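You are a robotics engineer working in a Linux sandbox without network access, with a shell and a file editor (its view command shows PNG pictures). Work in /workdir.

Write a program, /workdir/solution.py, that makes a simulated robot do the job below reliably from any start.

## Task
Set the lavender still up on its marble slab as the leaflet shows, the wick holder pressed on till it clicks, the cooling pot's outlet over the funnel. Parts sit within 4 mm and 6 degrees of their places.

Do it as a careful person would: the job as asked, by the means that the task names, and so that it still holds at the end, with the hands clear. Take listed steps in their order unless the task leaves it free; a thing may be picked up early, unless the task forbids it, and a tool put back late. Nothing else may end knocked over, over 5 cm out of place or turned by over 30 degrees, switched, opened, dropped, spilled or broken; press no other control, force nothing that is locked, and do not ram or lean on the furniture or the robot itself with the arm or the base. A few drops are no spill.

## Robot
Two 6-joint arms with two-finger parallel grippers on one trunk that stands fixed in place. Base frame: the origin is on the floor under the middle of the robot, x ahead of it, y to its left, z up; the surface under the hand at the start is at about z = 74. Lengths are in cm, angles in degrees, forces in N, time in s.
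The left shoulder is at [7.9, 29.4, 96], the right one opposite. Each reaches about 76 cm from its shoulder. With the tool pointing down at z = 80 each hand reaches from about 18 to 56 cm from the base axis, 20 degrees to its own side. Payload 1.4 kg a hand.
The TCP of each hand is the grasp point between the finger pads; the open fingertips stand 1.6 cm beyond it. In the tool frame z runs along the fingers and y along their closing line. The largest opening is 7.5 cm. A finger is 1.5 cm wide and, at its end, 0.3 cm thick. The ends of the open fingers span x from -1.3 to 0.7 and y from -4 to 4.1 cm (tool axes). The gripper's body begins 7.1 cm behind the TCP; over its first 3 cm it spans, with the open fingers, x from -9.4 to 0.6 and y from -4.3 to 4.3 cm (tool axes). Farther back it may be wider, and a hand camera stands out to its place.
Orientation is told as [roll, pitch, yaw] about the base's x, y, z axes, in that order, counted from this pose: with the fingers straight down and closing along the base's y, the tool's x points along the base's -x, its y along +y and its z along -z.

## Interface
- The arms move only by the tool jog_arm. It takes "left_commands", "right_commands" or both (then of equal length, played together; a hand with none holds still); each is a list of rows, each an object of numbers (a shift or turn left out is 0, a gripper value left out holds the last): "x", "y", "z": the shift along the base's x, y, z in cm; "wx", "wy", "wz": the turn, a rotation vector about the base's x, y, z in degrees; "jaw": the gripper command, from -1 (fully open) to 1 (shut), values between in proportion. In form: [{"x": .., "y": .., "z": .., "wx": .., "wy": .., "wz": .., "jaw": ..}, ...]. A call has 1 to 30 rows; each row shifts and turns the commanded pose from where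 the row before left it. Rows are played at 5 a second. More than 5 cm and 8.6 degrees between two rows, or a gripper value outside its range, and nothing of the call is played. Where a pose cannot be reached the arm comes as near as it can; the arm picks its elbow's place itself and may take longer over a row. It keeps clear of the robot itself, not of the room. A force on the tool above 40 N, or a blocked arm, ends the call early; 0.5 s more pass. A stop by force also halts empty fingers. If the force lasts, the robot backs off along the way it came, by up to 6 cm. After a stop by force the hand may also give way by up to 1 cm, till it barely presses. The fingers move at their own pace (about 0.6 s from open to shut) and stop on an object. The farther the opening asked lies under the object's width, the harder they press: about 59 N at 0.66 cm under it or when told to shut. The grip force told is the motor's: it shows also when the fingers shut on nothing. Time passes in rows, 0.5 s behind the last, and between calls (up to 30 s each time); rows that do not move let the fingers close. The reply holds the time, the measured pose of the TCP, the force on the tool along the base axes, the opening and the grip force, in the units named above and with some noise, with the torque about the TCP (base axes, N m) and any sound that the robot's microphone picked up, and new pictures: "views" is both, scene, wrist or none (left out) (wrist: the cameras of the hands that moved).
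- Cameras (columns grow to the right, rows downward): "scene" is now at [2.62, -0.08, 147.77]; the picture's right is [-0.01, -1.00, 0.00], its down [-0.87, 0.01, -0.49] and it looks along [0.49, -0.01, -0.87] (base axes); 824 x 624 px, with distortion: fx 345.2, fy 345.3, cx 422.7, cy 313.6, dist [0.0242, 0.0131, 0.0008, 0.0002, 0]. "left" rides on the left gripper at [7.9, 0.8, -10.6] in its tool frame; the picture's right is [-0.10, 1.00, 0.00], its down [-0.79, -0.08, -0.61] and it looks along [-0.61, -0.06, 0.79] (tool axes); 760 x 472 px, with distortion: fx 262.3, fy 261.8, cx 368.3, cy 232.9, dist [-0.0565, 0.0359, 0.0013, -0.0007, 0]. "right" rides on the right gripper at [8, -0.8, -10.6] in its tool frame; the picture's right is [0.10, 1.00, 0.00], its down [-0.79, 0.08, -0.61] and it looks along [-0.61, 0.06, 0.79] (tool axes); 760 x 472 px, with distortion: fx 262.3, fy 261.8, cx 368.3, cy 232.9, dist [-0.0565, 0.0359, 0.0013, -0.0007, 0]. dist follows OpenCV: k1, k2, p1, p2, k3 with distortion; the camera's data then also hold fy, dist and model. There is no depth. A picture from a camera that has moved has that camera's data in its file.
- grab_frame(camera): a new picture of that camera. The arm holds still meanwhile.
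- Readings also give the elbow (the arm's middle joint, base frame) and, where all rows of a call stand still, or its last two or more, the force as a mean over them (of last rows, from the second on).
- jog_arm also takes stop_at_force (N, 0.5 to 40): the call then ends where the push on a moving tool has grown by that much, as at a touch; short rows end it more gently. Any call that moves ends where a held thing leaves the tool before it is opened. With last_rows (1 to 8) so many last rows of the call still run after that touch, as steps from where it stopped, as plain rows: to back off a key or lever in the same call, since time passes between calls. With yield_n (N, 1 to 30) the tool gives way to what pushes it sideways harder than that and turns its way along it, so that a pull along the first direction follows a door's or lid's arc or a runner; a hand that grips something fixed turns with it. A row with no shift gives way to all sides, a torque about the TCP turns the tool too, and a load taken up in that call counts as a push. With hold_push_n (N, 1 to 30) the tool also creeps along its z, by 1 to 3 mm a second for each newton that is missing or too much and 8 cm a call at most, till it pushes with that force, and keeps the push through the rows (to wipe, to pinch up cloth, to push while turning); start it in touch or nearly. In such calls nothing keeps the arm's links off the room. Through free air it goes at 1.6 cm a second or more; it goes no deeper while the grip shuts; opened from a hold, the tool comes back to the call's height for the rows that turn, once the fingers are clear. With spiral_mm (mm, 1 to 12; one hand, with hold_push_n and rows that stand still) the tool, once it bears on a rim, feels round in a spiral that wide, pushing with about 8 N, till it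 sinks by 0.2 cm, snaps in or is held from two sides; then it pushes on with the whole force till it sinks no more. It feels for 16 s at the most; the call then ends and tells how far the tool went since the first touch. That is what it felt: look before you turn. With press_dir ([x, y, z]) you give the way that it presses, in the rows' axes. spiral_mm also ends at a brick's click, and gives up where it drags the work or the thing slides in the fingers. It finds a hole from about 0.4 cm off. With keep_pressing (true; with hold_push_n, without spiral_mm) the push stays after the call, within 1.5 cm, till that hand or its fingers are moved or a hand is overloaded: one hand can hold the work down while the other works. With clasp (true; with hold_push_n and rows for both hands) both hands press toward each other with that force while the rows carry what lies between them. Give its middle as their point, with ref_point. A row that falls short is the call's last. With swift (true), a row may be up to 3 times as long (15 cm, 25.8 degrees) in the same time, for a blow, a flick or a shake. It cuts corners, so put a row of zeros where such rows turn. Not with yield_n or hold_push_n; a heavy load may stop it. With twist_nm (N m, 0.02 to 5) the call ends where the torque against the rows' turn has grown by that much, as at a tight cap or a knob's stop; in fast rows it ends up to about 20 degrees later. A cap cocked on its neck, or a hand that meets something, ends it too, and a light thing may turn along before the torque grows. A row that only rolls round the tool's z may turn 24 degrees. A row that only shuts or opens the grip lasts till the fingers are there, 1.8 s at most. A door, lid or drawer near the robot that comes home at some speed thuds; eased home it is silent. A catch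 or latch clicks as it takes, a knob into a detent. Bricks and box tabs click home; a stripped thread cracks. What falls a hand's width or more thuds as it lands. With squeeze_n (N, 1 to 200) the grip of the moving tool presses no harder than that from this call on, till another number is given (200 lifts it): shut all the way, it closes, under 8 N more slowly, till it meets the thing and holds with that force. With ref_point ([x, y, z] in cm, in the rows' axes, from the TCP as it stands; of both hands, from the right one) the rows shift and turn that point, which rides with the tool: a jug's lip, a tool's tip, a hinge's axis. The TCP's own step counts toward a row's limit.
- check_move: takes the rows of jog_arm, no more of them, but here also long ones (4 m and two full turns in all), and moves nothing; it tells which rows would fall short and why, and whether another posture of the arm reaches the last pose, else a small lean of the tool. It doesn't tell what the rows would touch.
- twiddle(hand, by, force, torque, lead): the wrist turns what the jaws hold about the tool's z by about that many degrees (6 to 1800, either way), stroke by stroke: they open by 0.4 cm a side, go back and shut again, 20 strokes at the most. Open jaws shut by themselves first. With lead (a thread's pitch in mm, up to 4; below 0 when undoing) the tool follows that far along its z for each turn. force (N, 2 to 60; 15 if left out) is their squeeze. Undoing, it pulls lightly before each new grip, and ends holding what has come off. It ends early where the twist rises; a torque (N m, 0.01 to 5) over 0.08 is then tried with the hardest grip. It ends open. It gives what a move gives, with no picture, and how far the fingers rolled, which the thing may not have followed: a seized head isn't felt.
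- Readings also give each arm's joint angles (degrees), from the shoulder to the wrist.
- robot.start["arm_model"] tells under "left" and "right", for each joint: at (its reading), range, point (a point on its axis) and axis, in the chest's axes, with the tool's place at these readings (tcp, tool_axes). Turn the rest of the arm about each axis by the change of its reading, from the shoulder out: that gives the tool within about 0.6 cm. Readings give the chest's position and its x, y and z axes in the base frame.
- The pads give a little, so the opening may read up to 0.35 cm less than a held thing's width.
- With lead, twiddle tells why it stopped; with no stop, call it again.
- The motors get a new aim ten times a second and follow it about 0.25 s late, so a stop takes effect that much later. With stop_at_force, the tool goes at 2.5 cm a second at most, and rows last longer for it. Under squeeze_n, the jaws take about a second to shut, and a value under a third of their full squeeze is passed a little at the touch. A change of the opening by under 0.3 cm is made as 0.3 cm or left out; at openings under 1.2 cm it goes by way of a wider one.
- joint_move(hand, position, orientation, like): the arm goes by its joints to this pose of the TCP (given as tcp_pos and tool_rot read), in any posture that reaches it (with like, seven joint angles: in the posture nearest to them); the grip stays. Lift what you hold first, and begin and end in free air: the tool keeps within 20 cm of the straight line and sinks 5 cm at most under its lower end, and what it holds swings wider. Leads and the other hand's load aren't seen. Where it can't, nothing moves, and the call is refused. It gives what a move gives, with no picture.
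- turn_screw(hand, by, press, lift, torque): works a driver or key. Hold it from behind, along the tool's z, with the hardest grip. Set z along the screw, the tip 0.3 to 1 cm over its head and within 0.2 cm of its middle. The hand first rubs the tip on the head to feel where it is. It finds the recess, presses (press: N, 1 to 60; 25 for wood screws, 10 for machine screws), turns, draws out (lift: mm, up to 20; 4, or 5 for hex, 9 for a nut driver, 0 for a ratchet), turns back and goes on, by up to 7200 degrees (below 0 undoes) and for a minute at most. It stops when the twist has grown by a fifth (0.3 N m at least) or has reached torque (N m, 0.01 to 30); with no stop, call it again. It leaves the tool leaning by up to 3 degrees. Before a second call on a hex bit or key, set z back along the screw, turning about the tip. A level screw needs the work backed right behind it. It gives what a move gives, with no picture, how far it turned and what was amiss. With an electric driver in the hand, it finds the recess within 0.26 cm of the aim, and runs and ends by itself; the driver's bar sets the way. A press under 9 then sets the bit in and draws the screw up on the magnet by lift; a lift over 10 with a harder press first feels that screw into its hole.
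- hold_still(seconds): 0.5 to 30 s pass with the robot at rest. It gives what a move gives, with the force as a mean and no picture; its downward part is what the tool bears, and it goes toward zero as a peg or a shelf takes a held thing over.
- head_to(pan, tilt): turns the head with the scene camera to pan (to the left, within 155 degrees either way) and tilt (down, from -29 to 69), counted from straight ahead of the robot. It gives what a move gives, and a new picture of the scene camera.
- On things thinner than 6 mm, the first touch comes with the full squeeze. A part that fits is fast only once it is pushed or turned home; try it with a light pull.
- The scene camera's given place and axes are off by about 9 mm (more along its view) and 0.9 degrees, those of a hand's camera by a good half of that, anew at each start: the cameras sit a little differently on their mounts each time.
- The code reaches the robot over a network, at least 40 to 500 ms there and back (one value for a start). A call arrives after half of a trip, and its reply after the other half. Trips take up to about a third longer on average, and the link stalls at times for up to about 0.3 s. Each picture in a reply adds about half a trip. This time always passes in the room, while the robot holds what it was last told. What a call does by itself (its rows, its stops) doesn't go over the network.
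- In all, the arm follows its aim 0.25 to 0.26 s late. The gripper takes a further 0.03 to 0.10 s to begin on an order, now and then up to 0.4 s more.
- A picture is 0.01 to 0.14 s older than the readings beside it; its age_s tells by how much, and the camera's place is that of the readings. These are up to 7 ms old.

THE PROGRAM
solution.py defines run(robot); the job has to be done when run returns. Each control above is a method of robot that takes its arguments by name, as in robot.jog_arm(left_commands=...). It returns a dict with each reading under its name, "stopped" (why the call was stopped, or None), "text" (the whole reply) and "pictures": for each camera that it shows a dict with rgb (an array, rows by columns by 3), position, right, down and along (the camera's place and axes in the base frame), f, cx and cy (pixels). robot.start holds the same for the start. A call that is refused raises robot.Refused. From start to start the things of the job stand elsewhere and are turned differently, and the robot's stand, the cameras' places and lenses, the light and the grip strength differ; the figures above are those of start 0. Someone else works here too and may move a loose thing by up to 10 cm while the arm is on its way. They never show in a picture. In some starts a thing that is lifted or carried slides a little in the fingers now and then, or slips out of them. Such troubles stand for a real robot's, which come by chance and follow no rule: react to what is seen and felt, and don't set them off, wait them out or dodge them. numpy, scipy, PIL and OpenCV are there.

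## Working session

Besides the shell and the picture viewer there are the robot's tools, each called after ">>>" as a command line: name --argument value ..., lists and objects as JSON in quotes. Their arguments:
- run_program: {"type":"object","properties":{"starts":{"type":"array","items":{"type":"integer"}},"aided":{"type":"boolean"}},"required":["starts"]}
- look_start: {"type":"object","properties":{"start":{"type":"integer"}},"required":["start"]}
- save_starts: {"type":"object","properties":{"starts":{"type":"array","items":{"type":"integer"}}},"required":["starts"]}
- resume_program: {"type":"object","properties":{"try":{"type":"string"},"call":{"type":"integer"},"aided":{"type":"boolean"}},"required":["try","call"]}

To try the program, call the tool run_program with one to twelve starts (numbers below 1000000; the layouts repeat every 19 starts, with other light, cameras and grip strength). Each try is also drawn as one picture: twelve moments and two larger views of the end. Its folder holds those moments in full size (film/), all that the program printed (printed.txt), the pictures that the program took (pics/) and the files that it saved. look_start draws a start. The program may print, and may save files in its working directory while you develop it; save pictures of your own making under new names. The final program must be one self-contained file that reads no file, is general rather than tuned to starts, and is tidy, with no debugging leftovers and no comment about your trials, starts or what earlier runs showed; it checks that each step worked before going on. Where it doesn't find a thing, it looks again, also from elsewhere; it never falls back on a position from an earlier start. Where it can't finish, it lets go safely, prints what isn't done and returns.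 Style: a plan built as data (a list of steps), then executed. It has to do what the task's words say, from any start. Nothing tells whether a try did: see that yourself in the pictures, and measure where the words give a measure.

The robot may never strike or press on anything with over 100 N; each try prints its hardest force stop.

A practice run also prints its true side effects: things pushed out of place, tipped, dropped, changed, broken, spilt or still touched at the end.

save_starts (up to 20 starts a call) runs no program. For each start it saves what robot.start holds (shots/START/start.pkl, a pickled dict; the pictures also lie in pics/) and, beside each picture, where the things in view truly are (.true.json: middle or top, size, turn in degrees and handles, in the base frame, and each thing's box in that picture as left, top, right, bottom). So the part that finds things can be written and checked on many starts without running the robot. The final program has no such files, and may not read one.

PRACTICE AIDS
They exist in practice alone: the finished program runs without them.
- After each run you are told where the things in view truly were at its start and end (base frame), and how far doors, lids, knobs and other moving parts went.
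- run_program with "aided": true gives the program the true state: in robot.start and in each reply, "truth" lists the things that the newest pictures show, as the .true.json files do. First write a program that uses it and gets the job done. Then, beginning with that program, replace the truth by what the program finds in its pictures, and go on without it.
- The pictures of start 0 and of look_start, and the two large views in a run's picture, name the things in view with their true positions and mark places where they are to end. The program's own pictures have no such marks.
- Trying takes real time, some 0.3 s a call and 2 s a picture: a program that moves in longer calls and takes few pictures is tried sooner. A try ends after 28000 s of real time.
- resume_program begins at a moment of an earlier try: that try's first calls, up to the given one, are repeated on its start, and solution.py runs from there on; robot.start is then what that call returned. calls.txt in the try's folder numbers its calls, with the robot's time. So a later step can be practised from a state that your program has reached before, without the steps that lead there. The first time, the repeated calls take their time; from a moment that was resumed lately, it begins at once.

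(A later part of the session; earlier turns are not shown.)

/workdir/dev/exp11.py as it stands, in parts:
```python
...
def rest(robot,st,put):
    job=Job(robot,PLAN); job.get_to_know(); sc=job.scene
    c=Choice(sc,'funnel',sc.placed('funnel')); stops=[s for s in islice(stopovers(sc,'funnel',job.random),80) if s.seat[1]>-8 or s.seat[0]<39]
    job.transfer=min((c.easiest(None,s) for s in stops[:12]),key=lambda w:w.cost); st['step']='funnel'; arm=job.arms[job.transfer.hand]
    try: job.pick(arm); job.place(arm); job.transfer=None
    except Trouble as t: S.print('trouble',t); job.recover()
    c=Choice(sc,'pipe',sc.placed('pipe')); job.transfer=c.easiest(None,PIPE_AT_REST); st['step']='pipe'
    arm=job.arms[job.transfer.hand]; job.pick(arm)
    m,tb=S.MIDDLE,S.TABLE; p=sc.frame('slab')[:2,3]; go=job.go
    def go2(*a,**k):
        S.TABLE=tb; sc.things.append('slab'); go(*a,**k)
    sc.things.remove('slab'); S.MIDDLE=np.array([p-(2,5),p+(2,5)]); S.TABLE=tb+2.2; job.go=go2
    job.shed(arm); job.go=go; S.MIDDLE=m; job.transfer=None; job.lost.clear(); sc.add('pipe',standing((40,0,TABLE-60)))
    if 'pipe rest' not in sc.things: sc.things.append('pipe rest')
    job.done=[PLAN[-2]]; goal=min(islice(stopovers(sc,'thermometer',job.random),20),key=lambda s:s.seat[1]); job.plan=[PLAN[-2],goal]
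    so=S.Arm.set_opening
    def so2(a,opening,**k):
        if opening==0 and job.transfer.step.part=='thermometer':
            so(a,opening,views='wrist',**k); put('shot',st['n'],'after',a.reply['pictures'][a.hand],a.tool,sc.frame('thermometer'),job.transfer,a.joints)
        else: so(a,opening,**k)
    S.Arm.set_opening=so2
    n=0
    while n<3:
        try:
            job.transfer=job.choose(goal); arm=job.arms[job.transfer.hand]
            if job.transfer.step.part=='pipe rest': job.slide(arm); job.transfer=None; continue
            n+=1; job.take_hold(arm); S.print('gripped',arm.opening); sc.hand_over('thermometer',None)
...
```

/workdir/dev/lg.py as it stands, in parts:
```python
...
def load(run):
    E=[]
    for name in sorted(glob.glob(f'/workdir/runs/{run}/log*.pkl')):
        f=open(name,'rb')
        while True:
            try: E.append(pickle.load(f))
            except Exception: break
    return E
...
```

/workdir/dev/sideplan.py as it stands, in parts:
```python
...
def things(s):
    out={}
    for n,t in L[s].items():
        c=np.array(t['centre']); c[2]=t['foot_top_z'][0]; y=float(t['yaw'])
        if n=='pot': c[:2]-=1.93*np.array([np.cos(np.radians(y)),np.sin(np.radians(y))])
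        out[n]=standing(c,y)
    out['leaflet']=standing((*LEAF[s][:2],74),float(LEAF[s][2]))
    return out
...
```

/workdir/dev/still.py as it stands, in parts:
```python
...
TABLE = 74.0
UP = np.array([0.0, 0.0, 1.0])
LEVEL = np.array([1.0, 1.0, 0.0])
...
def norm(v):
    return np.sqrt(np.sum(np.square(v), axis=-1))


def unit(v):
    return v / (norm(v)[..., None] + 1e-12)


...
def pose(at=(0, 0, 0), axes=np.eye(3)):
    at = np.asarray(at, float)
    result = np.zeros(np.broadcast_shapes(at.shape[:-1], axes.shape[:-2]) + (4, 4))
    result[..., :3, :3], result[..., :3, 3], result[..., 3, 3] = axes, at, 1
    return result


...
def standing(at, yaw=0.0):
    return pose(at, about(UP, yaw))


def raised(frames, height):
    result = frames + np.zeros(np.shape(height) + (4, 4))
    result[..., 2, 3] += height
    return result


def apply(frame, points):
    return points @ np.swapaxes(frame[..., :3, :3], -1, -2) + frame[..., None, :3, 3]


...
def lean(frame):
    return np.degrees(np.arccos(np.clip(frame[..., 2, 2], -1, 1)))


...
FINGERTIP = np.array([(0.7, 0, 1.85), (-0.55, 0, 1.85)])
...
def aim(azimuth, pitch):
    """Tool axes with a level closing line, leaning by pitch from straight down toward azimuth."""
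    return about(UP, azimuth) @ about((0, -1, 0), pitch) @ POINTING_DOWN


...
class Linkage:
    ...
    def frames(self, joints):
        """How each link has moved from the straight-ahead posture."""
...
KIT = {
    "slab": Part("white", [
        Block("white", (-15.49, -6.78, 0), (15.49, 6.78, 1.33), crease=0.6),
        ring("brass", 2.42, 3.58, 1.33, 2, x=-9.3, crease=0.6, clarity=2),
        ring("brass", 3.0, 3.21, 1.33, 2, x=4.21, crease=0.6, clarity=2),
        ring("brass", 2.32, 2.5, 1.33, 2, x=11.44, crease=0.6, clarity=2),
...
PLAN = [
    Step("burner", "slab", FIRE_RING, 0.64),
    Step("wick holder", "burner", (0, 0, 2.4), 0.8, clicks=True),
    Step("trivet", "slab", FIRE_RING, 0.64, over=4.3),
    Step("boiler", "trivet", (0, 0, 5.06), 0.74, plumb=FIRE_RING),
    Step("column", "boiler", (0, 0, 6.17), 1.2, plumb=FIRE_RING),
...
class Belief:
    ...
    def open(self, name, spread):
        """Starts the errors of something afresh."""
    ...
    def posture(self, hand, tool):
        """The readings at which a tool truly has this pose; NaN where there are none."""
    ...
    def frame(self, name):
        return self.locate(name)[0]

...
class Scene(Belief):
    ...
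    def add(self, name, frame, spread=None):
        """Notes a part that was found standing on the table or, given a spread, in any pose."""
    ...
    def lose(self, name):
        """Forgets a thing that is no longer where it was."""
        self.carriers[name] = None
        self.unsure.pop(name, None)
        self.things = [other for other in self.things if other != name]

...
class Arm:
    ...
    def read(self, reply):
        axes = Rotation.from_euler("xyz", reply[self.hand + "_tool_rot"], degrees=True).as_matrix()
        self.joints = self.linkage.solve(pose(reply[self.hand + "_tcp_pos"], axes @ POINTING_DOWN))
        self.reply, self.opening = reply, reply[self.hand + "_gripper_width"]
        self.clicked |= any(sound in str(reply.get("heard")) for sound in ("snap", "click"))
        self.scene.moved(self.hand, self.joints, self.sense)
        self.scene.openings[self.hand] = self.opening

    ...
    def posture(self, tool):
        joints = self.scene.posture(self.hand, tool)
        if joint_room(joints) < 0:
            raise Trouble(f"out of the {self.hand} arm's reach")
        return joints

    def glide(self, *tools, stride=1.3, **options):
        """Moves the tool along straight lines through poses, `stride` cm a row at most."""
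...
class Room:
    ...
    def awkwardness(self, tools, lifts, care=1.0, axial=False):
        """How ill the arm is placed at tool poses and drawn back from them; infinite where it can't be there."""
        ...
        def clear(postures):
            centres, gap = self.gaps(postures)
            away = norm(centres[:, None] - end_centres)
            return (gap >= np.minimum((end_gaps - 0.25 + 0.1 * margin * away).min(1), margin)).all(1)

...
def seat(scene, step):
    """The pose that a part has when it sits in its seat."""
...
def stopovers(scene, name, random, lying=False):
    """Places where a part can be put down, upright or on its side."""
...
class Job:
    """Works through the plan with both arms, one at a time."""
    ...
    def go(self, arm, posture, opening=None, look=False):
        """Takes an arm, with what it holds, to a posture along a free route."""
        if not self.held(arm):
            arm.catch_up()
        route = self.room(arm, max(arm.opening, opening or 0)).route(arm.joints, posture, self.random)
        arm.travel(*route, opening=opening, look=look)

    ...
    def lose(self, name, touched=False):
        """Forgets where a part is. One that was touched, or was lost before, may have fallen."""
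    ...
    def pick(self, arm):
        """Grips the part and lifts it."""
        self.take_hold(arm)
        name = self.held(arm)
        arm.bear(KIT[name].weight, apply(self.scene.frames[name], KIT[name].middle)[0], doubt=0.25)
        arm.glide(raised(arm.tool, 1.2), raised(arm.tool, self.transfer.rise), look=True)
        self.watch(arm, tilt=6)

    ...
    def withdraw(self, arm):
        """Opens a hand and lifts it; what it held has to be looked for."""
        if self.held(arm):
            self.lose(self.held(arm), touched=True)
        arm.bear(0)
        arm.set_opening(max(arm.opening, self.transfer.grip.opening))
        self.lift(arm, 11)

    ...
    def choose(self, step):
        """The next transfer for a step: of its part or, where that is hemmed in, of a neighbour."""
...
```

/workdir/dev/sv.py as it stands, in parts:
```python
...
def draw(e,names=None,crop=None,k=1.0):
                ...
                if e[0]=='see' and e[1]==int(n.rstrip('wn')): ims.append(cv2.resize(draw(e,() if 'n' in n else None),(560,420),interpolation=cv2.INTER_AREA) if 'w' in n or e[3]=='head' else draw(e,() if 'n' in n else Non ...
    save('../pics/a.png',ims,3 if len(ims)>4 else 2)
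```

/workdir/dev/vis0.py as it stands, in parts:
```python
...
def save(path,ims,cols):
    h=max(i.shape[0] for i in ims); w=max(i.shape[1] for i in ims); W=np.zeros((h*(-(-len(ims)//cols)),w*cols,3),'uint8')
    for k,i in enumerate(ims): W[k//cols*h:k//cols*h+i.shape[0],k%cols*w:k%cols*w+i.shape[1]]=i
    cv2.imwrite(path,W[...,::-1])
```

```bash
cd /workdir/dev; export OMP_NUM_THREADS=1 OPENBLAS_NUM_THREADS=1; python - <<'E'
s=open('exp11.py').read()
old=s[s.index("    arm=job.arms[job.transfer.hand]; job.pick(arm)\n    m,tb"):s.index("    job.done=[PLAN[-2]]")]
new='''    arm=job.arms[job.transfer.hand]; job.pick(arm)
    room=job.room(arm,3.6); p=sc.frame('slab')[:2,3]
    axes=aim(*np.meshgrid(np.arange(0,360,30.),np.arange(-15,55,15.))).reshape(-1,3,3)
    lowest=(np.vstack([room.load,FINGERTIP])@axes[:,2].T).min(0)
    spots=np.random.default_rng(0).uniform((*(p-(3,8)),TABLE+3.2),(*(p+(3,8)),TABLE+3.2),(40,1,3))
    tools=pose(spots-np.outer(lowest,UP),axes).reshape(-1,4,4)
    tool=tools[(room.awkwardness(tools,(0,6))+0.3*norm(apply(tools@sc.frames['pipe'],KIT['pipe'].middle)[:,0,:2]-p)).argmin()]
    try: job.go(arm,arm.posture(raised(tool,6))); arm.glide(raised(tool,-1.2))
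    except Trouble as t: S.print('trouble',t)
    job.withdraw(arm); job.transfer=None; job.lost.clear(); sc.add('pipe',standing((40,0,TABLE-60)))
    if 'pipe rest' not in sc.things: sc.things.append('pipe rest')
'''
s=s.replace(old,new)
open('exp11.py','w').write(s)
E
cat > t46.py <<'E'
from lg import *
import still as S, exp11
# dry check of the planning that follows
E=load('049_start105'); e=[e for e in E if e[0]=='see'][-1]; sc=pickle.loads(e[5])
sc.lose('pipe'); sc.add('pipe',standing((40,0,TABLE-60)))
job=S.Job.__new__(S.Job); job.scene=sc; job.random=np.random.default_rng(0); job.done=[PLAN[-2]]
goal=min(S.islice(S.stopovers(sc,'thermometer',job.random),20),key=lambda s:s.seat[1]); job.plan=[PLAN[-2],goal]
t=job.choose(goal); print(t.step,t.cost,t.hand,t.grip, job.movable)
E
python t46.py; python -m py_compile exp11.py;  printf "import sys; sys.path.insert(0,'/workdir/dev')\nfrom exp11 import run\n" > ../solution.py
```

```text
Step(part='pipe rest', onto='', seat=(np.float64(52.919823350410645), np.float64(-42.9307578660928), 74.0), depth=0.3, over=0.0, clicks=False, also='', turn=np.float64(-89.85351956394368), plumb=(), snug=False, lie=()) 1.9405545431547182 right Grip(width=2.54, tips=3.8, beside=0.0, squeeze=60.0, pitches=(-30, 75), meagre=0, bite=2.0, play=2.0, origin=(0, 0, 0)) ['pipe rest']
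```

>>> run_program --starts '[2005,105,86,124,143,162,200]' --aided true

```text
start 2005: the program ran to its end; ended at 246 s after 77 calls; force stops 0; side effects: none; picture: runs/050_start2005/film.png
truly, at the start (base frame, cm): marble slab middle [46.1, -13.7, 75.0], turned -87.0 degrees; spirit burner middle [43.3, 40.5, 75.6], turned -68.0 degrees; iron trivet middle [44.1, 14.3, 76.9], turned 82.0 degrees; copper boiler middle [56.3, 14.7, 77.7], turned -88.0 degrees; copper column middle [67.9, 27.1, 76.8], turned 163.0 degrees; lavender sieve middle [33.0, 22.7, 77.0], turned 168.0 degrees; onion dome middle [55.5, 26.1, 77.3], turned 91.0 degrees; scent flask middle [42.3, -37.6, 76.5], turned -73.0 degrees; little funnel middle [50.5, -37.7, 75.4], turned -24.0 degrees; walnut pedestal middle [33.2, -23.1, 77.5], turned -175.0 degrees; cooling pot middle [61.5, -18.0, 77.7], turned 68.0 degrees; cooling coil middle [36.3, -53.1, 79.2], turned -56.0 degrees; swan neck pipe middle [63.5, -43.0, 79.4], turned -90.0 degrees; still thermometer middle [76.6, -38.8, 75.1], turned 100.0 degrees; wick holder middle [61.1, 0.0, 74.9], turned -10.0 degrees; pipe holder middle [61.0, -43.0, 77.2], turned -90.0 degrees
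truly, at the end (base frame, cm): marble slab middle [46.1, -13.7, 75.0], turned -87.0 degrees; spirit burner middle [43.3, 40.5, 75.6], turned -68.0 degrees; iron trivet middle [44.1, 14.3, 76.9], turned 82.0 degrees; copper boiler middle [56.3, 14.7, 77.7], turned -88.0 degrees; copper column middle [67.9, 27.1, 76.8], turned 163.0 degrees; lavender sieve middle [33.0, 22.7, 77.0], turned 168.0 degrees; onion dome middle [55.5, 26.1, 77.3], turned 91.0 degrees; scent flask middle [42.3, -37.6, 76.5], turned -73.0 degrees; little funnel middle [34.9, -7.9, 75.4], turned -2.0 degrees; walnut pedestal middle [33.2, -23.1, 77.5], turned -175.0 degrees; cooling pot middle [61.5, -18.0, 77.7], turned 68.0 degrees; cooling coil middle [36.3, -53.1, 79.2], turned -56.0 degrees; swan neck pipe middle [48.3, -7.0, 76.0], turned 4.0 degrees; still thermometer middle [77.7, -38.9, 75.0], turned 100.0 degrees; wick holder middle [61.1, 0.0, 74.9], turned -10.0 degrees; pipe holder middle [52.5, -42.3, 77.2], turned -89.0 degrees
[57] trouble the thermometer stands elsewhere than it seemed
[60] trouble the thermometer stands elsewhere than it seemed
[74] trouble the fingers did not close on the thermometer as they should
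calls 77 sim 245.6 real 773

start 105: the program ran to its end; ended at 222 s after 75 calls; force stops 0; side effects: none; picture: runs/050_start105/film.png
truly, at the start (base frame, cm): marble slab middle [46.1, -13.7, 75.0], turned -87.0 degrees; spirit burner middle [43.3, 40.5, 75.6], turned -68.0 degrees; iron trivet middle [44.1, 14.3, 76.9], turned 82.0 degrees; copper boiler middle [56.3, 14.7, 77.7], turned -88.0 degrees; copper column middle [67.9, 27.1, 76.8], turned 163.0 degrees; lavender sieve middle [33.0, 22.7, 77.0], turned 168.0 degrees; onion dome middle [55.5, 26.1, 77.3], turned 91.0 degrees; scent flask middle [42.3, -37.6, 76.5], turned -73.0 degrees; little funnel middle [50.5, -37.7, 75.4], turned -24.0 degrees; walnut pedestal middle [33.2, -23.1, 77.5], turned -175.0 degrees; cooling pot middle [61.5, -18.0, 77.7], turned 68.0 degrees; cooling coil middle [36.3, -53.1, 79.2], turned -56.0 degrees; swan neck pipe middle [63.5, -43.0, 79.4], turned -90.0 degrees; still thermometer middle [76.6, -38.8, 75.1], turned 100.0 degrees; wick holder middle [61.1, 0.0, 74.9], turned -10.0 degrees; pipe holder middle [61.0, -43.0, 77.2], turned -90.0 degrees
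truly, at the end (base frame, cm): marble slab middle [46.1, -13.7, 75.0], turned -87.0 degrees; spirit burner middle [43.3, 40.5, 75.6], turned -68.0 degrees; iron trivet middle [44.1, 14.3, 76.9], turned 82.0 degrees; copper boiler middle [56.3, 14.7, 77.7], turned -88.0 degrees; copper column middle [67.9, 27.1, 76.8], turned 163.0 degrees; lavender sieve middle [33.0, 22.7, 77.0], turned 168.0 degrees; onion dome middle [55.5, 26.1, 77.3], turned 91.0 degrees; scent flask middle [42.3, -37.6, 76.5], turned -73.0 degrees; little funnel middle [34.8, -7.2, 75.4], turned 9.0 degrees; walnut pedestal middle [33.2, -23.1, 77.5], turned -175.0 degrees; cooling pot middle [61.5, -18.0, 77.7], turned 68.0 degrees; swan neck pipe middle [47.9, -7.5, 76.0], turned 13.0 degrees; still thermometer middle [77.7, -37.4, 75.0], turned 9.0 degrees; wick holder middle [61.1, 0.0, 74.9], turned -10.0 degrees; pipe holder middle [52.3, -42.6, 77.2], turned -90.0 degrees; leaflet middle [83.5, -6.7, 87.3], turned -91.0 degrees
[56] trouble the thermometer stands elsewhere than it seemed
[67] trouble the fingers did not close on the thermometer as they should
[73] trouble the thermometer is not where it should be
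calls 75 sim 221.8 real 695

start 86: the program ran to its end; ended at 242 s after 74 calls; force stops 0; side effects: none; picture: runs/050_start86/film.png
truly, at the start (base frame, cm): marble slab middle [46.1, -13.7, 75.0], turned -87.0 degrees; spirit burner middle [43.3, 40.5, 75.6], turned -68.0 degrees; iron trivet middle [44.1, 14.3, 76.9], turned 82.0 degrees; copper boiler middle [56.3, 14.7, 77.7], turned -88.0 degrees; copper column middle [67.9, 27.1, 76.8], turned 163.0 degrees; lavender sieve middle [33.0, 22.7, 77.0], turned 168.0 degrees; onion dome middle [55.5, 26.1, 77.3], turned 91.0 degrees; scent flask middle [42.3, -37.6, 76.5], turned -73.0 degrees; little funnel middle [50.5, -37.7, 75.4], turned -24.0 degrees; walnut pedestal middle [33.2, -23.1, 77.5], turned -175.0 degrees; cooling pot middle [61.5, -18.0, 77.7], turned 68.0 degrees; cooling coil middle [36.3, -53.1, 79.2], turned -56.0 degrees; swan neck pipe middle [63.5, -43.0, 79.4], turned -90.0 degrees; still thermometer middle [76.6, -38.8, 75.1], turned 100.0 degrees; wick holder middle [61.1, 0.0, 74.9], turned -10.0 degrees; spindle holder middle [42.5, 85.5, 76.2], turned -90.0 degrees
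truly, at the end (base frame, cm): marble slab middle [46.1, -13.7, 75.0], turned -87.0 degrees; spirit burner middle [43.3, 40.5, 75.6], turned -68.0 degrees; iron trivet middle [44.1, 14.3, 76.9], turned 82.0 degrees; copper boiler middle [56.3, 14.7, 77.7], turned -88.0 degrees; copper column middle [67.9, 27.1, 76.8], turned 163.0 degrees; lavender sieve middle [33.0, 22.7, 77.0], turned 168.0 degrees; onion dome middle [55.5, 26.1, 77.3], turned 91.0 degrees; scent flask middle [42.3, -37.6, 76.5], turned -73.0 degrees; little funnel middle [35.8, 5.6, 75.4], turned 41.0 degrees; walnut pedestal middle [33.2, -23.1, 77.5], turned -175.0 degrees; cooling pot middle [61.5, -18.0, 77.7], turned 68.0 degrees; cooling coil middle [36.3, -53.1, 79.2], turned -56.0 degrees; swan neck pipe middle [47.9, -6.7, 76.0], turned 6.0 degrees; still thermometer middle [77.7, -39.0, 75.0], turned 97.0 degrees; wick holder middle [61.1, 0.0, 74.9], turned -10.0 degrees; pipe holder middle [52.5, -42.6, 77.2], turned -89.0 degrees
[60] trouble out of the right arm's reach
[64] trouble the thermometer stands elsewhere than it seemed
[73] trouble the fingers did not close on the thermometer as they should
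calls 74 sim 241.5 real 759

start 124: the program ran to its end; ended at 282 s after 73 calls; force stops 0; side effects: none; picture: runs/050_start124/film.png
truly, at the start (base frame, cm): marble slab middle [46.1, -13.7, 75.0], turned -87.0 degrees; spirit burner middle [43.3, 40.5, 75.6], turned -68.0 degrees; iron trivet middle [44.1, 14.3, 76.9], turned 82.0 degrees; copper boiler middle [56.3, 14.7, 77.7], turned -88.0 degrees; copper column middle [67.9, 27.1, 76.8], turned 163.0 degrees; lavender sieve middle [33.0, 22.7, 77.0], turned 168.0 degrees; onion dome middle [55.5, 26.1, 77.3], turned 91.0 degrees; scent flask middle [42.3, -37.6, 76.5], turned -73.0 degrees; little funnel middle [50.5, -37.7, 75.4], turned -24.0 degrees; walnut pedestal middle [33.2, -23.1, 77.5], turned -175.0 degrees; cooling pot middle [61.5, -18.0, 77.7], turned 68.0 degrees; cooling coil middle [36.3, -53.1, 79.2], turned -56.0 degrees; swan neck pipe middle [63.5, -43.0, 79.4], turned -90.0 degrees; still thermometer middle [76.6, -38.8, 75.1], turned 100.0 degrees; wick holder middle [61.1, 0.0, 74.9], turned -10.0 degrees; pipe holder middle [61.0, -43.0, 77.2], turned -90.0 degrees
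truly, at the end (base frame, cm): marble slab middle [46.1, -13.7, 75.0], turned -87.0 degrees; spirit burner middle [43.3, 40.5, 75.6], turned -68.0 degrees; iron trivet middle [44.1, 14.3, 76.9], turned 82.0 degrees; copper boiler middle [56.3, 14.7, 77.7], turned -88.0 degrees; copper column middle [67.9, 27.1, 76.8], turned 163.0 degrees; lavender sieve middle [33.0, 22.7, 77.0], turned 168.0 degrees; onion dome middle [55.5, 26.1, 77.3], turned 91.0 degrees; scent flask middle [42.3, -37.6, 76.5], turned -73.0 degrees; little funnel middle [34.6, -30.4, 75.4], turned -84.0 degrees; walnut pedestal middle [33.2, -23.1, 77.5], turned -175.0 degrees; cooling pot middle [61.5, -18.0, 77.7], turned 68.0 degrees; cooling coil middle [36.3, -53.1, 79.2], turned -56.0 degrees; swan neck pipe middle [47.4, -7.2, 76.0], turned 6.0 degrees; still thermometer middle [77.7, -38.9, 75.0], turned 95.0 degrees; wick holder middle [61.1, 0.0, 74.9], turned -10.0 degrees; pipe holder middle [52.7, -42.6, 77.2], turned -89.0 degrees
[59] trouble the thermometer stands elsewhere than it seemed
[62] trouble the thermometer stands elsewhere than it seemed
[71] trouble the fingers did not close on the thermometer as they should
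calls 73 sim 282.1 real 912

start 143: the program ran to its end; ended at 228 s after 74 calls; force stops 0; side effects: none; picture: runs/050_start143/film.png
truly, at the start (base frame, cm): marble slab middle [46.1, -13.7, 75.0], turned -87.0 degrees; spirit burner middle [43.3, 40.5, 75.6], turned -68.0 degrees; iron trivet middle [44.1, 14.3, 76.9], turned 82.0 degrees; copper boiler middle [56.3, 14.7, 77.7], turned -88.0 degrees; copper column middle [67.9, 27.1, 76.8], turned 163.0 degrees; lavender sieve middle [33.0, 22.7, 77.0], turned 168.0 degrees; onion dome middle [55.5, 26.1, 77.3], turned 91.0 degrees; scent flask middle [42.3, -37.6, 76.5], turned -73.0 degrees; little funnel middle [50.5, -37.7, 75.4], turned -24.0 degrees; walnut pedestal middle [33.2, -23.1, 77.5], turned -175.0 degrees; cooling pot middle [61.5, -18.0, 77.7], turned 68.0 degrees; cooling coil middle [36.3, -53.1, 79.2], turned -56.0 degrees; swan neck pipe middle [63.5, -43.0, 79.4], turned -90.0 degrees; still thermometer middle [76.6, -38.8, 75.1], turned 100.0 degrees; wick holder middle [61.1, 0.0, 74.9], turned -10.0 degrees; pipe holder middle [61.0, -43.0, 77.2], turned -90.0 degrees
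truly, at the end (base frame, cm): marble slab middle [46.1, -13.7, 75.0], turned -87.0 degrees; spirit burner middle [43.3, 40.5, 75.6], turned -68.0 degrees; iron trivet middle [44.1, 14.3, 76.9], turned 82.0 degrees; copper boiler middle [56.3, 14.7, 77.7], turned -88.0 degrees; copper column middle [67.9, 27.1, 76.8], turned 163.0 degrees; lavender sieve middle [33.0, 22.7, 77.0], turned 168.0 degrees; onion dome middle [55.5, 26.1, 77.3], turned 91.0 degrees; scent flask middle [42.3, -37.6, 76.5], turned -73.0 degrees; little funnel middle [34.7, -7.5, 75.4], turned 8.0 degrees; walnut pedestal middle [33.2, -23.1, 77.5], turned -175.0 degrees; cooling pot middle [61.5, -18.0, 77.7], turned 68.0 degrees; cooling coil middle [36.3, -53.1, 79.2], turned -56.0 degrees; swan neck pipe middle [48.5, -6.8, 76.0], turned 11.0 degrees; still thermometer middle [76.5, -38.7, 75.2], turned 102.0 degrees; wick holder middle [61.1, 0.0, 74.9], turned -10.0 degrees; pipe holder middle [52.5, -42.6, 77.2], turned -89.0 degrees
[59] trouble the thermometer stands elsewhere than it seemed
[66] gripped 2.87
[73] trouble the thermometer stands elsewhere than it seemed
calls 74 sim 227.8 real 712

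start 162: the program ran to its end; ended at 260 s after 74 calls; force stops 0; side effects: none; picture: runs/050_start162/film.png
truly, at the start (base frame, cm): marble slab middle [46.1, -13.7, 75.0], turned -87.0 degrees; spirit burner middle [43.3, 40.5, 75.6], turned -68.0 degrees; iron trivet middle [44.1, 14.3, 76.9], turned 82.0 degrees; copper boiler middle [56.3, 14.7, 77.7], turned -88.0 degrees; copper column middle [67.9, 27.1, 76.8], turned 163.0 degrees; lavender sieve middle [33.0, 22.7, 77.0], turned 168.0 degrees; onion dome middle [55.5, 26.1, 77.3], turned 91.0 degrees; scent flask middle [42.3, -37.6, 76.5], turned -73.0 degrees; little funnel middle [50.5, -37.7, 75.4], turned -24.0 degrees; walnut pedestal middle [33.2, -23.1, 77.5], turned -175.0 degrees; cooling pot middle [61.5, -18.0, 77.7], turned 68.0 degrees; cooling coil middle [36.3, -53.1, 79.2], turned -56.0 degrees; swan neck pipe middle [63.5, -43.0, 79.4], turned -90.0 degrees; still thermometer middle [76.6, -38.8, 75.1], turned 100.0 degrees; wick holder middle [61.1, 0.0, 74.9], turned -10.0 degrees; pipe holder middle [61.0, -43.0, 77.2], turned -90.0 degrees
truly, at the end (base frame, cm): marble slab middle [48.6, -8.7, 75.0], turned -87.0 degrees; spirit burner middle [43.3, 40.5, 75.6], turned -68.0 degrees; iron trivet middle [44.1, 14.3, 76.9], turned 82.0 degrees; copper boiler middle [56.3, 14.7, 77.7], turned -88.0 degrees; copper column middle [67.9, 27.1, 76.8], turned 163.0 degrees; lavender sieve middle [33.0, 22.7, 77.0], turned 168.0 degrees; onion dome middle [55.5, 26.1, 77.3], turned 91.0 degrees; scent flask middle [42.3, -37.6, 76.5], turned -73.0 degrees; little funnel middle [34.6, -11.2, 75.4], turned -37.0 degrees; walnut pedestal middle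 [33.2, -23.1, 77.5], turned -175.0 degrees; cooling pot middle [61.5, -18.0, 77.7], turned 68.0 degrees; cooling coil middle [36.3, -53.1, 79.2], turned -56.0 degrees; swan neck pipe middle [49.9, -5.5, 76.1], turned 4.0 degrees; still thermometer middle [76.6, -38.8, 75.1], turned 100.0 degrees; wick holder middle [61.1, 0.0, 74.9], turned -10.0 degrees; pipe holder middle [52.5, -42.5, 77.2], turned -88.0 degrees
[62] trouble the thermometer stands elsewhere than it seemed
[70] trouble the thermometer stands elsewhere than it seemed
[73] trouble the thermometer stands elsewhere than it seemed
calls 74 sim 259.7 real 830

start 200: the program ran to its end; ended at 184 s after 62 calls; force stops 0; side effects: none; picture: runs/050_start200/film.png
truly, at the start (base frame, cm): marble slab middle [46.1, -13.7, 75.0], turned -87.0 degrees; spirit burner middle [43.3, 40.5, 75.6], turned -68.0 degrees; iron trivet middle [44.1, 14.3, 76.9], turned 82.0 degrees; copper boiler middle [56.3, 14.7, 77.7], turned -88.0 degrees; copper column middle [67.9, 27.1, 76.8], turned 163.0 degrees; lavender sieve middle [33.0, 22.7, 77.0], turned 168.0 degrees; onion dome middle [55.5, 26.1, 77.3], turned 91.0 degrees; scent flask middle [42.3, -37.6, 76.5], turned -73.0 degrees; little funnel middle [50.5, -37.7, 75.4], turned -24.0 degrees; walnut pedestal middle [33.2, -23.1, 77.5], turned -175.0 degrees; cooling pot middle [61.5, -18.0, 77.7], turned 68.0 degrees; cooling coil middle [36.3, -53.1, 79.2], turned -56.0 degrees; swan neck pipe middle [63.5, -43.0, 79.4], turned -90.0 degrees; still thermometer middle [76.6, -38.8, 75.1], turned 100.0 degrees; wick holder middle [61.1, 0.0, 74.9], turned -10.0 degrees; pipe holder middle [61.0, -43.0, 77.2], turned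 -90.0 degrees
truly, at the end (base frame, cm): marble slab middle [46.1, -13.7, 75.0], turned -87.0 degrees; spirit burner middle [43.3, 40.5, 75.6], turned -68.0 degrees; iron trivet middle [44.1, 14.3, 76.9], turned 82.0 degrees; copper boiler middle [56.3, 14.7, 77.7], turned -88.0 degrees; copper column middle [67.9, 27.1, 76.8], turned 163.0 degrees; lavender sieve middle [33.0, 22.7, 77.0], turned 168.0 degrees; onion dome middle [55.5, 26.1, 77.3], turned 91.0 degrees; scent flask middle [42.3, -37.6, 76.5], turned -73.0 degrees; little funnel middle [36.5, 6.3, 75.4], turned 38.0 degrees; walnut pedestal middle [33.2, -23.1, 77.5], turned -175.0 degrees; cooling pot middle [61.5, -18.0, 77.7], turned 68.0 degrees; cooling coil middle [36.3, -53.1, 79.2], turned -56.0 degrees; swan neck pipe middle [47.9, -7.2, 76.0], turned 4.0 degrees; still thermometer middle [76.6, -38.8, 75.1], turned 100.0 degrees; wick holder middle [61.1, 0.0, 74.9], turned -10.0 degrees; pipe holder middle [52.6, -42.6, 77.2], turned -89.0 degrees
[57] trouble the thermometer stands elsewhere than it seemed
[60] trouble the thermometer stands elsewhere than it seemed
[62] trouble no arm can take the thermometer to its place
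calls 62 sim 184.0 real 646
```

```bash
cd /workdir; cp runs/045_start2000/solution.py solution.py; cd dev; export OMP_NUM_THREADS=1 OPENBLAS_NUM_THREADS=1; for s in 2005 105 86 143; do echo == $s; python lg.py 050_start$s 54 80 | cut -c1-200; done
```

```text
== 2005
54 t160 r525 release/set_opening 1r  [ 54.64 -35.6   78.62] F [-1.  0.  0.] w 4.52 
55 t162 r532 release/glide 7r  [ 54.68 -35.62  83.43] F [ 1. -0. -2.] w 4.52 
   see55 sla41 pot48 boi43 col40 dom49 the59 pip66 | true-sla [ 30.5 -25.1   0.1] err [1.37 1.72 0.08] tilt 0/0.0
PLAN thermometer onto  right cost 16.3 pitch 58
56 t175 r573 go/catch_up 0r  [ 54.83 -35.65  83.75] F [ 0. -1. -2.] w 4.52 
57 t182 r589 go/travel 28r  [ 76.72 -38.59  82.51] F [0. 0. 2.] w 5.02 
   see57 the51 | true-sla [ 30.5 -25.1   0.1] err [1.79 1.68 0.08] tilt 0/0.0
PRINT trouble the thermometer stands elsewhere than it seemed
58 t183 r594 withdraw/set_opening 1r  [ 76.71 -38.6   82.46] F [-1. -0.  2.] w 5.02 
PLAN thermometer onto  right cost 23.9 pitch 58
59 t196 r638 go/catch_up 0r  [ 76.65 -38.72  81.91] F [-2.  1.  2.] w 5.02 
60 t198 r648 go/travel 10r  [ 75.97 -38.5   80.2 ] F [-2.  0.  2.] w 5.02 
   see60 the39 | true-sla [ 30.5 -25.1   0.1] err [2.   1.78 0.08] tilt 0/0.0
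PRINT trouble the thermometer stands elsewhere than it seemed
61 t200 r652 withdraw/set_opening 1r  [ 75.96 -38.49  80.16] F [-3.  0.  2.] w 5.02 
PLAN thermometer onto  right cost 29.3 pitch 58
62 t208 r680 go/catch_up 0r  [ 75.96 -38.53  79.95] F [-3.  0.  2.] w 5.02 
63 t211 r689 go/travel 11r  [ 75.78 -38.28  80.21] F [ 5. -1. -3.] w 5.02 
   see63 the41 | true-sla [ 30.5 -25.1   0.1] err [1.82 1.71 0.08] tilt 0/0.0
64 t215 r699 glide 13r  [ 76.6  -38.06  78.51] F [-2.  0.  2.] w 5.02 
   see64 the54 | true-sla [ 30.5 -25.1   0.1] err [1.68 1.73 0.08] tilt 0/0.0
65 t218 r708 glide 12r  [ 75.73 -38.01  75.98] F [-3.  0.  1.] w 5.02 
66 t221 r713 line_up/trim 9r  [ 76.42 -38.18  78.44] F [ 6. -1. -2.] w 5.02 
67 t224 r720 line_up/trim 9r  [ 75.64 -38.    75.63] F [-2. -0.  2.] w 5.02 
68 t226 r725 line_up/trim 9r  [ 76.45 -38.19  78.25] F [ 6. -0. -2.] w 5.02 
69 t227 r729 line_up/look 1r  [ 76.45 -38.19  78.26] F [ 7. -1. -1.] w 5.02 
   see69 the48 | true-sla [ 30.5 -25.1   0.1] err [1.65 1.69 0.08] tilt 0/0.0
70 t230 r735 line_up/trim 9r  [ 75.44 -38.08  75.6 ] F [-1. -0.  2.] w 5.02 
71 t232 r740 line_up/trim 8r  [ 75.59 -38.15  75.57] F [-4.  0.  1.] w 5.02 
72 t235 r745 line_up/trim 9r  [ 75.84 -38.12  76.7 ] F [ 6. -0. -3.] w 5.02 
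73 t236 r750 line_up/look 1r  [ 75.85 -38.12  76.72] F [ 6. -0. -2.] w 5.02 
   see73 the69 | true-sla [ 30.5 -25.1   0.1] err [1.66 1.65 0.08] tilt 0/0.0
74 t240 r761 set_opening 1r {'squeeze_n': 22} [ 75.85 -38.09  76.8 ] F [ 8. -1. -2.] w 0.0 
PRINT trouble the fingers did not close on the thermometer as they should
75 t241 r764 withdraw/set_opening 1r  [ 75.83 -38.14  76.69] F [-0. -0.  0.] w 5.08 right hand out of reach, approached as far as the arm can: row 1 (row 1: the arm is stretched; short by 0.0 cm and 3
76 t242 r766 withdraw/set_opening/catch_up 0r  [ 75.93 -38.04  76.77] F [ 4. -1. -3.] w 5.08 
77 t246 r773 withdraw/lift/glide 13r  [ 75.9  -38.11  84.85] F [ 0.  0. -2.] w 5.08 
== 105
54 t146 r472 release/glide 7r  [ 54.51 -35.79  83.62] F [ 1.  0. -2.] w 4.49 
   see54 sla41 pot49 boi45 col34 dom39 the52 pip69 | true-sla [ 30.5 -25.1   0.1] err [1.35 1.75 0.08] tilt 0/0.0
PLAN thermometer onto  right cost 15.7 pitch 58
55 t158 r512 go/catch_up 0r  [ 54.71 -35.85  83.93] F [ 1.  0. -3.] w 4.49 
56 t163 r526 go/travel 22r  [ 76.07 -38.41  81.79] F [ 1. -0.  2.] w 5.0 
   see56 the42 | true-sla [ 30.5 -25.1   0.1] err [1.94 1.74 0.08] tilt 0/0.0
PRINT trouble the thermometer stands elsewhere than it seemed
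57 t165 r529 withdraw/set_opening 1r  [ 76.06 -38.4   81.75] F [ 1. -1.  2.] w 5.0 
PLAN thermometer onto  right cost 26.2 pitch 58
58 t174 r557 go/catch_up 0r  [ 76.03 -38.3   81.45] F [-1. -1.  2.] w 5.0 
59 t177 r565 go/travel 11r  [ 76.01 -37.98  81.44] F [ 6. -0. -1.] w 5.0 
   see59 the43 | true-sla [ 30.5 -25.1   0.1] err [1.81 1.73 0.08] tilt 0/0.0
60 t181 r576 glide 14r  [ 76.19 -38.32  77.86] F [-4. -0.  2.] w 5.0 
   see60 the51 | true-sla [ 30.5 -25.1   0.1] err [1.8  1.74 0.08] tilt 0/0.0
61 t184 r584 glide 11r  [ 75.76 -38.29  76.2 ] F [-2.  1.  1.] w 5.0 
62 t185 r588 line_up/look 1r  [ 75.75 -38.28  76.01] F [-2.  0.  2.] w 5.0 
   see62 the69 | true-sla [ 30.5 -25.1   0.1] err [1.81 1.73 0.08] tilt 0/0.0
63 t188 r594 line_up/trim 8r  [ 75.79 -38.42  75.98] F [-4. -0.  2.] w 5.0 
64 t190 r599 line_up/trim 9r  [ 75.87 -38.39  76.23] F [ 6. -1. -3.] w 5.0 
65 t192 r604 line_up/trim 8r  [ 75.92 -38.48  76.65] F [ 7. -2. -3.] w 5.0 
66 t193 r607 line_up/look 1r  [ 75.92 -38.48  76.66] F [ 7. -1. -4.] w 5.0 
   see66 the66 | true-sla [ 30.5 -25.1   0.1] err [1.83 1.75 0.08] tilt 0/0.0
67 t197 r618 set_opening 1r {'squeeze_n': 22} [ 75.99 -38.46  76.75] F [ 5. -1. -4.] w 0.0 
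PRINT trouble the fingers did not close on the thermometer as they should
68 t198 r623 withdraw/set_opening 1r  [ 75.94 -38.39  76.65] F [-1. -0. -0.] w 5.01 right hand out of reach, approached as far as the arm can: row 1 (row 1: the arm is stretched; short by 0.0 cm and 3
69 t199 r625 withdraw/set_opening/catch_up 0r  [ 75.99 -38.5   76.76] F [ 5. -1. -4.] w 5.01 
70 t202 r633 withdraw/lift/glide 13r  [ 76.24 -38.51  85.45] F [ 4. -0. -2.] w 5.01 
PLAN thermometer onto  right cost 25.3 pitch 58
71 t214 r672 go/catch_up 0r  [ 76.33 -38.59  85.77] F [ 3. -0. -2.] w 5.01 
72 t217 r681 go/travel 11r  [ 76.6  -38.39  81.69] F [-2.  0.  2.] w 5.01 
   see72 the15 | true-sla [ 31.6 -23.7   0. ] err [0.73 0.35 0.18] tilt 42/0.0
73 t218 r686 sight/look 1r  [ 76.59 -38.39  81.67] F [-2.  1.  1.] w 5.01 
   see73 the15 | true-sla [ 31.6 -23.7   0. ] err [0.73 0.35 0.18] tilt 42/0.0
PRINT trouble the thermometer is not where it should be
74 t220 r690 withdraw/set_opening 1r  [ 76.59 -38.38  81.64] F [-4.  1.  2.] w 5.01 
75 t222 r695 withdraw/lift/glide 8r  [ 71.16 -37.73  84.74] F [ 0. -2. -2.] w 5.01 
== 86
54 t158 r502 take_hold/line_up/trim 3r  [ 62.99 -35.89  78.33] F [-2.  0.  2.] w 4.56 
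55 t159 r506 take_hold/line_up/trim 4r  [ 63.33 -35.96  78.76] F [ 6. -1. -2.] w 4.56 
56 t161 r509 take_hold/line_up/trim 3r  [ 63.51 -35.89  78.85] F [ 2.  0. -1.] w 4.56 
57 t162 r512 take_hold/set_opening 1r {'squeeze_n': 60.0} [ 63.53 -35.87  78.86] F [ 1. -0.  1.] w 2.51 
58 t167 r529 glide 21r  [ 54.82 -35.79  78.8 ] F [ 6. -0. -2.] w 2.51 
59 t168 r534 release/set_opening 1r  [ 54.81 -35.74  78.74] F [-0.  0.  1.] w 4.5 
60 t170 r540 release/glide 7r  [ 54.65 -35.68  83.44] F [ 1.  0. -3.] w 4.5 
   see60 sla35 pot39 boi33 col26 dom26 the56 pip76 | true-sla [ 30.5 -25.1   0.1] err [1.08 1.67 0.05] tilt 0/0.0
PLAN thermometer onto  right cost 14.0 pitch 56
PRINT trouble out of the right arm's reach
61 t185 r586 withdraw/set_opening 1r  [ 54.87 -35.71  83.8 ] F [ 2. -0. -3.] w 4.99 
62 t188 r593 withdraw/lift/glide 11r  [ 54.74 -35.69  94.76] F [-0. -1. -3.] w 4.99 
PLAN thermometer onto  right cost 16.2 pitch 56
63 t202 r645 go/catch_up 0r  [ 54.79 -35.69  95.09] F [-0.  1. -3.] w 4.99 
64 t207 r659 go/travel 20r  [ 76.07 -38.55  81.69] F [ 0. -1.  2.] w 4.99 
   see64 the42 | true-sla [ 30.5 -25.1   0.1] err [2.   1.63 0.05] tilt 0/0.0
PRINT trouble the thermometer stands elsewhere than it seemed
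65 t208 r664 withdraw/set_opening 1r  [ 76.06 -38.53  81.64] F [-0. -0.  2.] w 4.99 
PLAN thermometer onto  right cost 28.2 pitch 58
66 t222 r707 go/catch_up 0r  [ 75.96 -38.43  81.26] F [0. 0. 2.] w 4.99 
67 t225 r716 go/travel 11r  [ 75.88 -38.11  80.95] F [ 0.  0. -2.] w 4.99 
   see67 the41 | true-sla [ 30.5 -25.1   0.1] err [1.96 1.62 0.05] tilt 0/0.0
68 t229 r726 glide 13r  [ 76.06 -38.51  77.13] F [-7.  1.  2.] w 4.99 
   see68 the62 | true-sla [ 30.5 -25.1   0.1] err [2.12 1.62 0.05] tilt 0/0.0
69 t232 r733 glide 9r  [ 75.99 -38.45  76.09] F [-6.  1.  3.] w 4.99 
70 t233 r736 line_up/look 1r  [ 75.99 -38.46  76.08] F [-8.  1.  2.] w 4.99 
   see70 the64 | true-sla [ 30.5 -25.1   0.1] err [2.23 1.62 0.04] tilt 0/0.0
71 t236 r743 line_up/trim 8r  [ 76.15 -38.54  76.08] F [-5.  1.  2.] w 4.99 
72 t236 r747 line_up/look 1r  [ 76.17 -38.53  76.1 ] F [-4.  1.  2.] w 4.99 
   see72 the64 | true-sla [ 30.5 -25.1   0.1] err [2.32 1.63 0.04] tilt 0/0.0
73 t240 r756 set_opening 1r {'squeeze_n': 22} [ 76.15 -38.56  76.05] F [-4.  1.  2.] w 0.0 
PRINT trouble the fingers did not close on the thermometer as they should
74 t242 r759 withdraw/set_opening 1r  [ 76.22 -38.56  76.04] F [-2.  1.  1.] w 5.02 
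== 143
54 t148 r474 take_hold/set_opening 1r {'squeeze_n': 60.0} [ 63.29 -36.03  78.64] F [ 4. -0.  1.] w 2.51 
55 t153 r493 glide 21r  [ 54.66 -35.91  78.64] F [ 6. -1. -3.] w 2.52 
56 t154 r497 release/set_opening 1r  [ 54.63 -35.82  78.57] F [-1. -0. -0.] w 4.52 
57 t156 r504 release/glide 7r  [ 54.83 -35.89  83.48] F [ 1. -1. -2.] w 4.52 
   see57 sla44 pot53 boi42 col40 dom55 the62 pip73 | true-sla [ 30.5 -25.1   0.1] err [1.36 1.7  0.07] tilt 0/0.0
PLAN thermometer onto  right cost 16.4 pitch 58
58 t170 r547 go/catch_up 0r  [ 55.01 -35.9   83.81] F [ 2. -0. -3.] w 4.52 
59 t175 r561 go/travel 22r  [ 75.96 -38.48  80.53] F [ 1. -1.  1.] w 5.03 
   see59 the47 | true-sla [ 30.5 -25.1   0.1] err [1.98 1.74 0.07] tilt 0/0.0
PRINT trouble the thermometer stands elsewhere than it seemed
60 t177 r565 withdraw/set_opening 1r  [ 75.96 -38.46  80.5 ] F [ 1. -1.  2.] w 5.03 
PLAN thermometer onto  right cost 27.2 pitch 58
61 t184 r585 go/catch_up 0r  [ 75.87 -38.39  80.36] F [ 1. -0.  1.] w 5.03 
62 t186 r593 go/travel 11r  [ 75.99 -37.94  80.65] F [ 7. -0. -2.] w 5.03 
   see62 the40 | true-sla [ 30.5 -25.1   0.1] err [1.88 1.75 0.07] tilt 0/0.0
63 t190 r604 glide 13r  [ 76.59 -38.22  78.33] F [-2. -0.  3.] w 5.03 
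   see63 the56 | true-sla [ 30.5 -25.1   0.1] err [1.72 1.71 0.07] tilt 0/0.0
64 t194 r613 glide 12r  [ 75.76 -38.33  76.09] F [-1. -0.  1.] w 5.03 
65 t195 r617 line_up/look 1r  [ 75.75 -38.34  76.07] F [-1.  0.  2.] w 5.03 
   see65 the71 | true-sla [ 30.5 -25.1   0.1] err [1.73 1.69 0.07] tilt 0/0.0
66 t197 r625 set_opening 1r {'squeeze_n': 22} [ 75.78 -38.32  76.01] F [-3.  1.  3.] w 2.87 
PRINT gripped 2.87
67 t198 r629 set_opening 1r  [ 75.74 -38.32  75.99] F [-2. -0.  3.] w 5.07 
68 t201 r636 glide 12r  [ 76.28 -38.31  81.97] F [ 5. -0. -3.] w 5.07 
69 t202 r638 go/catch_up 0r  [ 76.25 -38.33  81.94] F [ 6. -0. -2.] w 5.07 
70 t206 r648 go/travel 17r  [ 25.17 -47.94 100.09] F [ 4. -2.  2.] w 5.07 
PLAN thermometer onto  right cost 21.1 pitch 58
71 t218 r689 go/catch_up 0r  [ 25.04 -47.9  100.1 ] F [ 5. -3.  1.] w 5.07 
72 t225 r704 go/travel 30r  [ 77.22 -38.33  82.8 ] F [ 1. -1.  1.] w 5.07 
73 t226 r709 go/travel 4r  [ 76.96 -38.3   82.03] F [0. 0. 3.] w 5.07 
   see73 the58 | true-sla [ 30.4 -25.    0.2] err [ 2.13  1.61 -0.03] tilt 0/0.3
PRINT trouble the thermometer stands elsewhere than it seemed
74 t228 r712 withdraw/set_opening 1r  [ 76.95 -38.29  82.  ] F [0. 0. 2.] w 5.07 
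```

```bash
cd /workdir/dev; export OMP_NUM_THREADS=1 OPENBLAS_NUM_THREADS=1; cat > t47.py <<'E'
from sv import *
ims=[]
for s in (2005,105,86,124,143):
    E=load(f'050_start{s}'); last=None
    for e in E:
        if e[0]=='see': last=e
        if e[0]=='shot':
            _,n,_,p,tool,F,tr,q=e
            a=draw(last,('thermometer',),crop=(288,70,468,270),k=2.2)
            b=(255*(p['rgb']/255)**.75).astype('uint8'); b=np.ascontiguousarray(cv2.resize(b[70:270,288:468],a.shape[1::-1],interpolation=cv2.INTER_CUBIC)[::-1,::-1]); cv2.putText(b,f'{s} shut',(5,18),0,.55,(255,255,0),1)
            ims+=[a,b]
            print(s,n,tr.grip.tips,tr.grip.meagre,'tips in part frame (level dist, z)',[(round(float((x-F[:3,3])@unit(tool[:3,2]*LEVEL)),2),round(x[2]-F[2,3],2)) for x in apply(tool,FINGERTIP)],'pitch',180-lean(tool),q)
save('../pics/a.png',ims,4)
E
python t47.py
```

```text
2005 74 1.6 3 tips in part frame (level dist, z) [(-0.54, np.float64(1.9)), (0.12, np.float64(2.97))] pitch 58.39857665694403 [-5.42 82.82 33.64  7.26 96.11  4.2 ]
105 67 1.6 3 tips in part frame (level dist, z) [(-0.45, np.float64(1.89)), (0.21, np.float64(2.96))] pitch 58.4586791301961 [-5.81 83.78 31.88  7.86 95.11  1.93]
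86 73 1.6 3 tips in part frame (level dist, z) [(-0.73, np.float64(1.52)), (-0.06, np.float64(2.57))] pitch 57.665103901883 [-6.98 87.52 25.18 11.58 89.48 -1.51]
124 71 1.6 3 tips in part frame (level dist, z) [(-0.52, np.float64(1.72)), (0.14, np.float64(2.78))] pitch 58.14936484240846 [-6.9  84.49 31.01  8.4  90.21  0.28]
143 66 1.6 3 tips in part frame (level dist, z) [(-0.62, np.float64(1.36)), (0.04, np.float64(2.42))] pitch 57.96422555472843 [-5.76 84.44 31.73  8.07 95.05  2.55]
```

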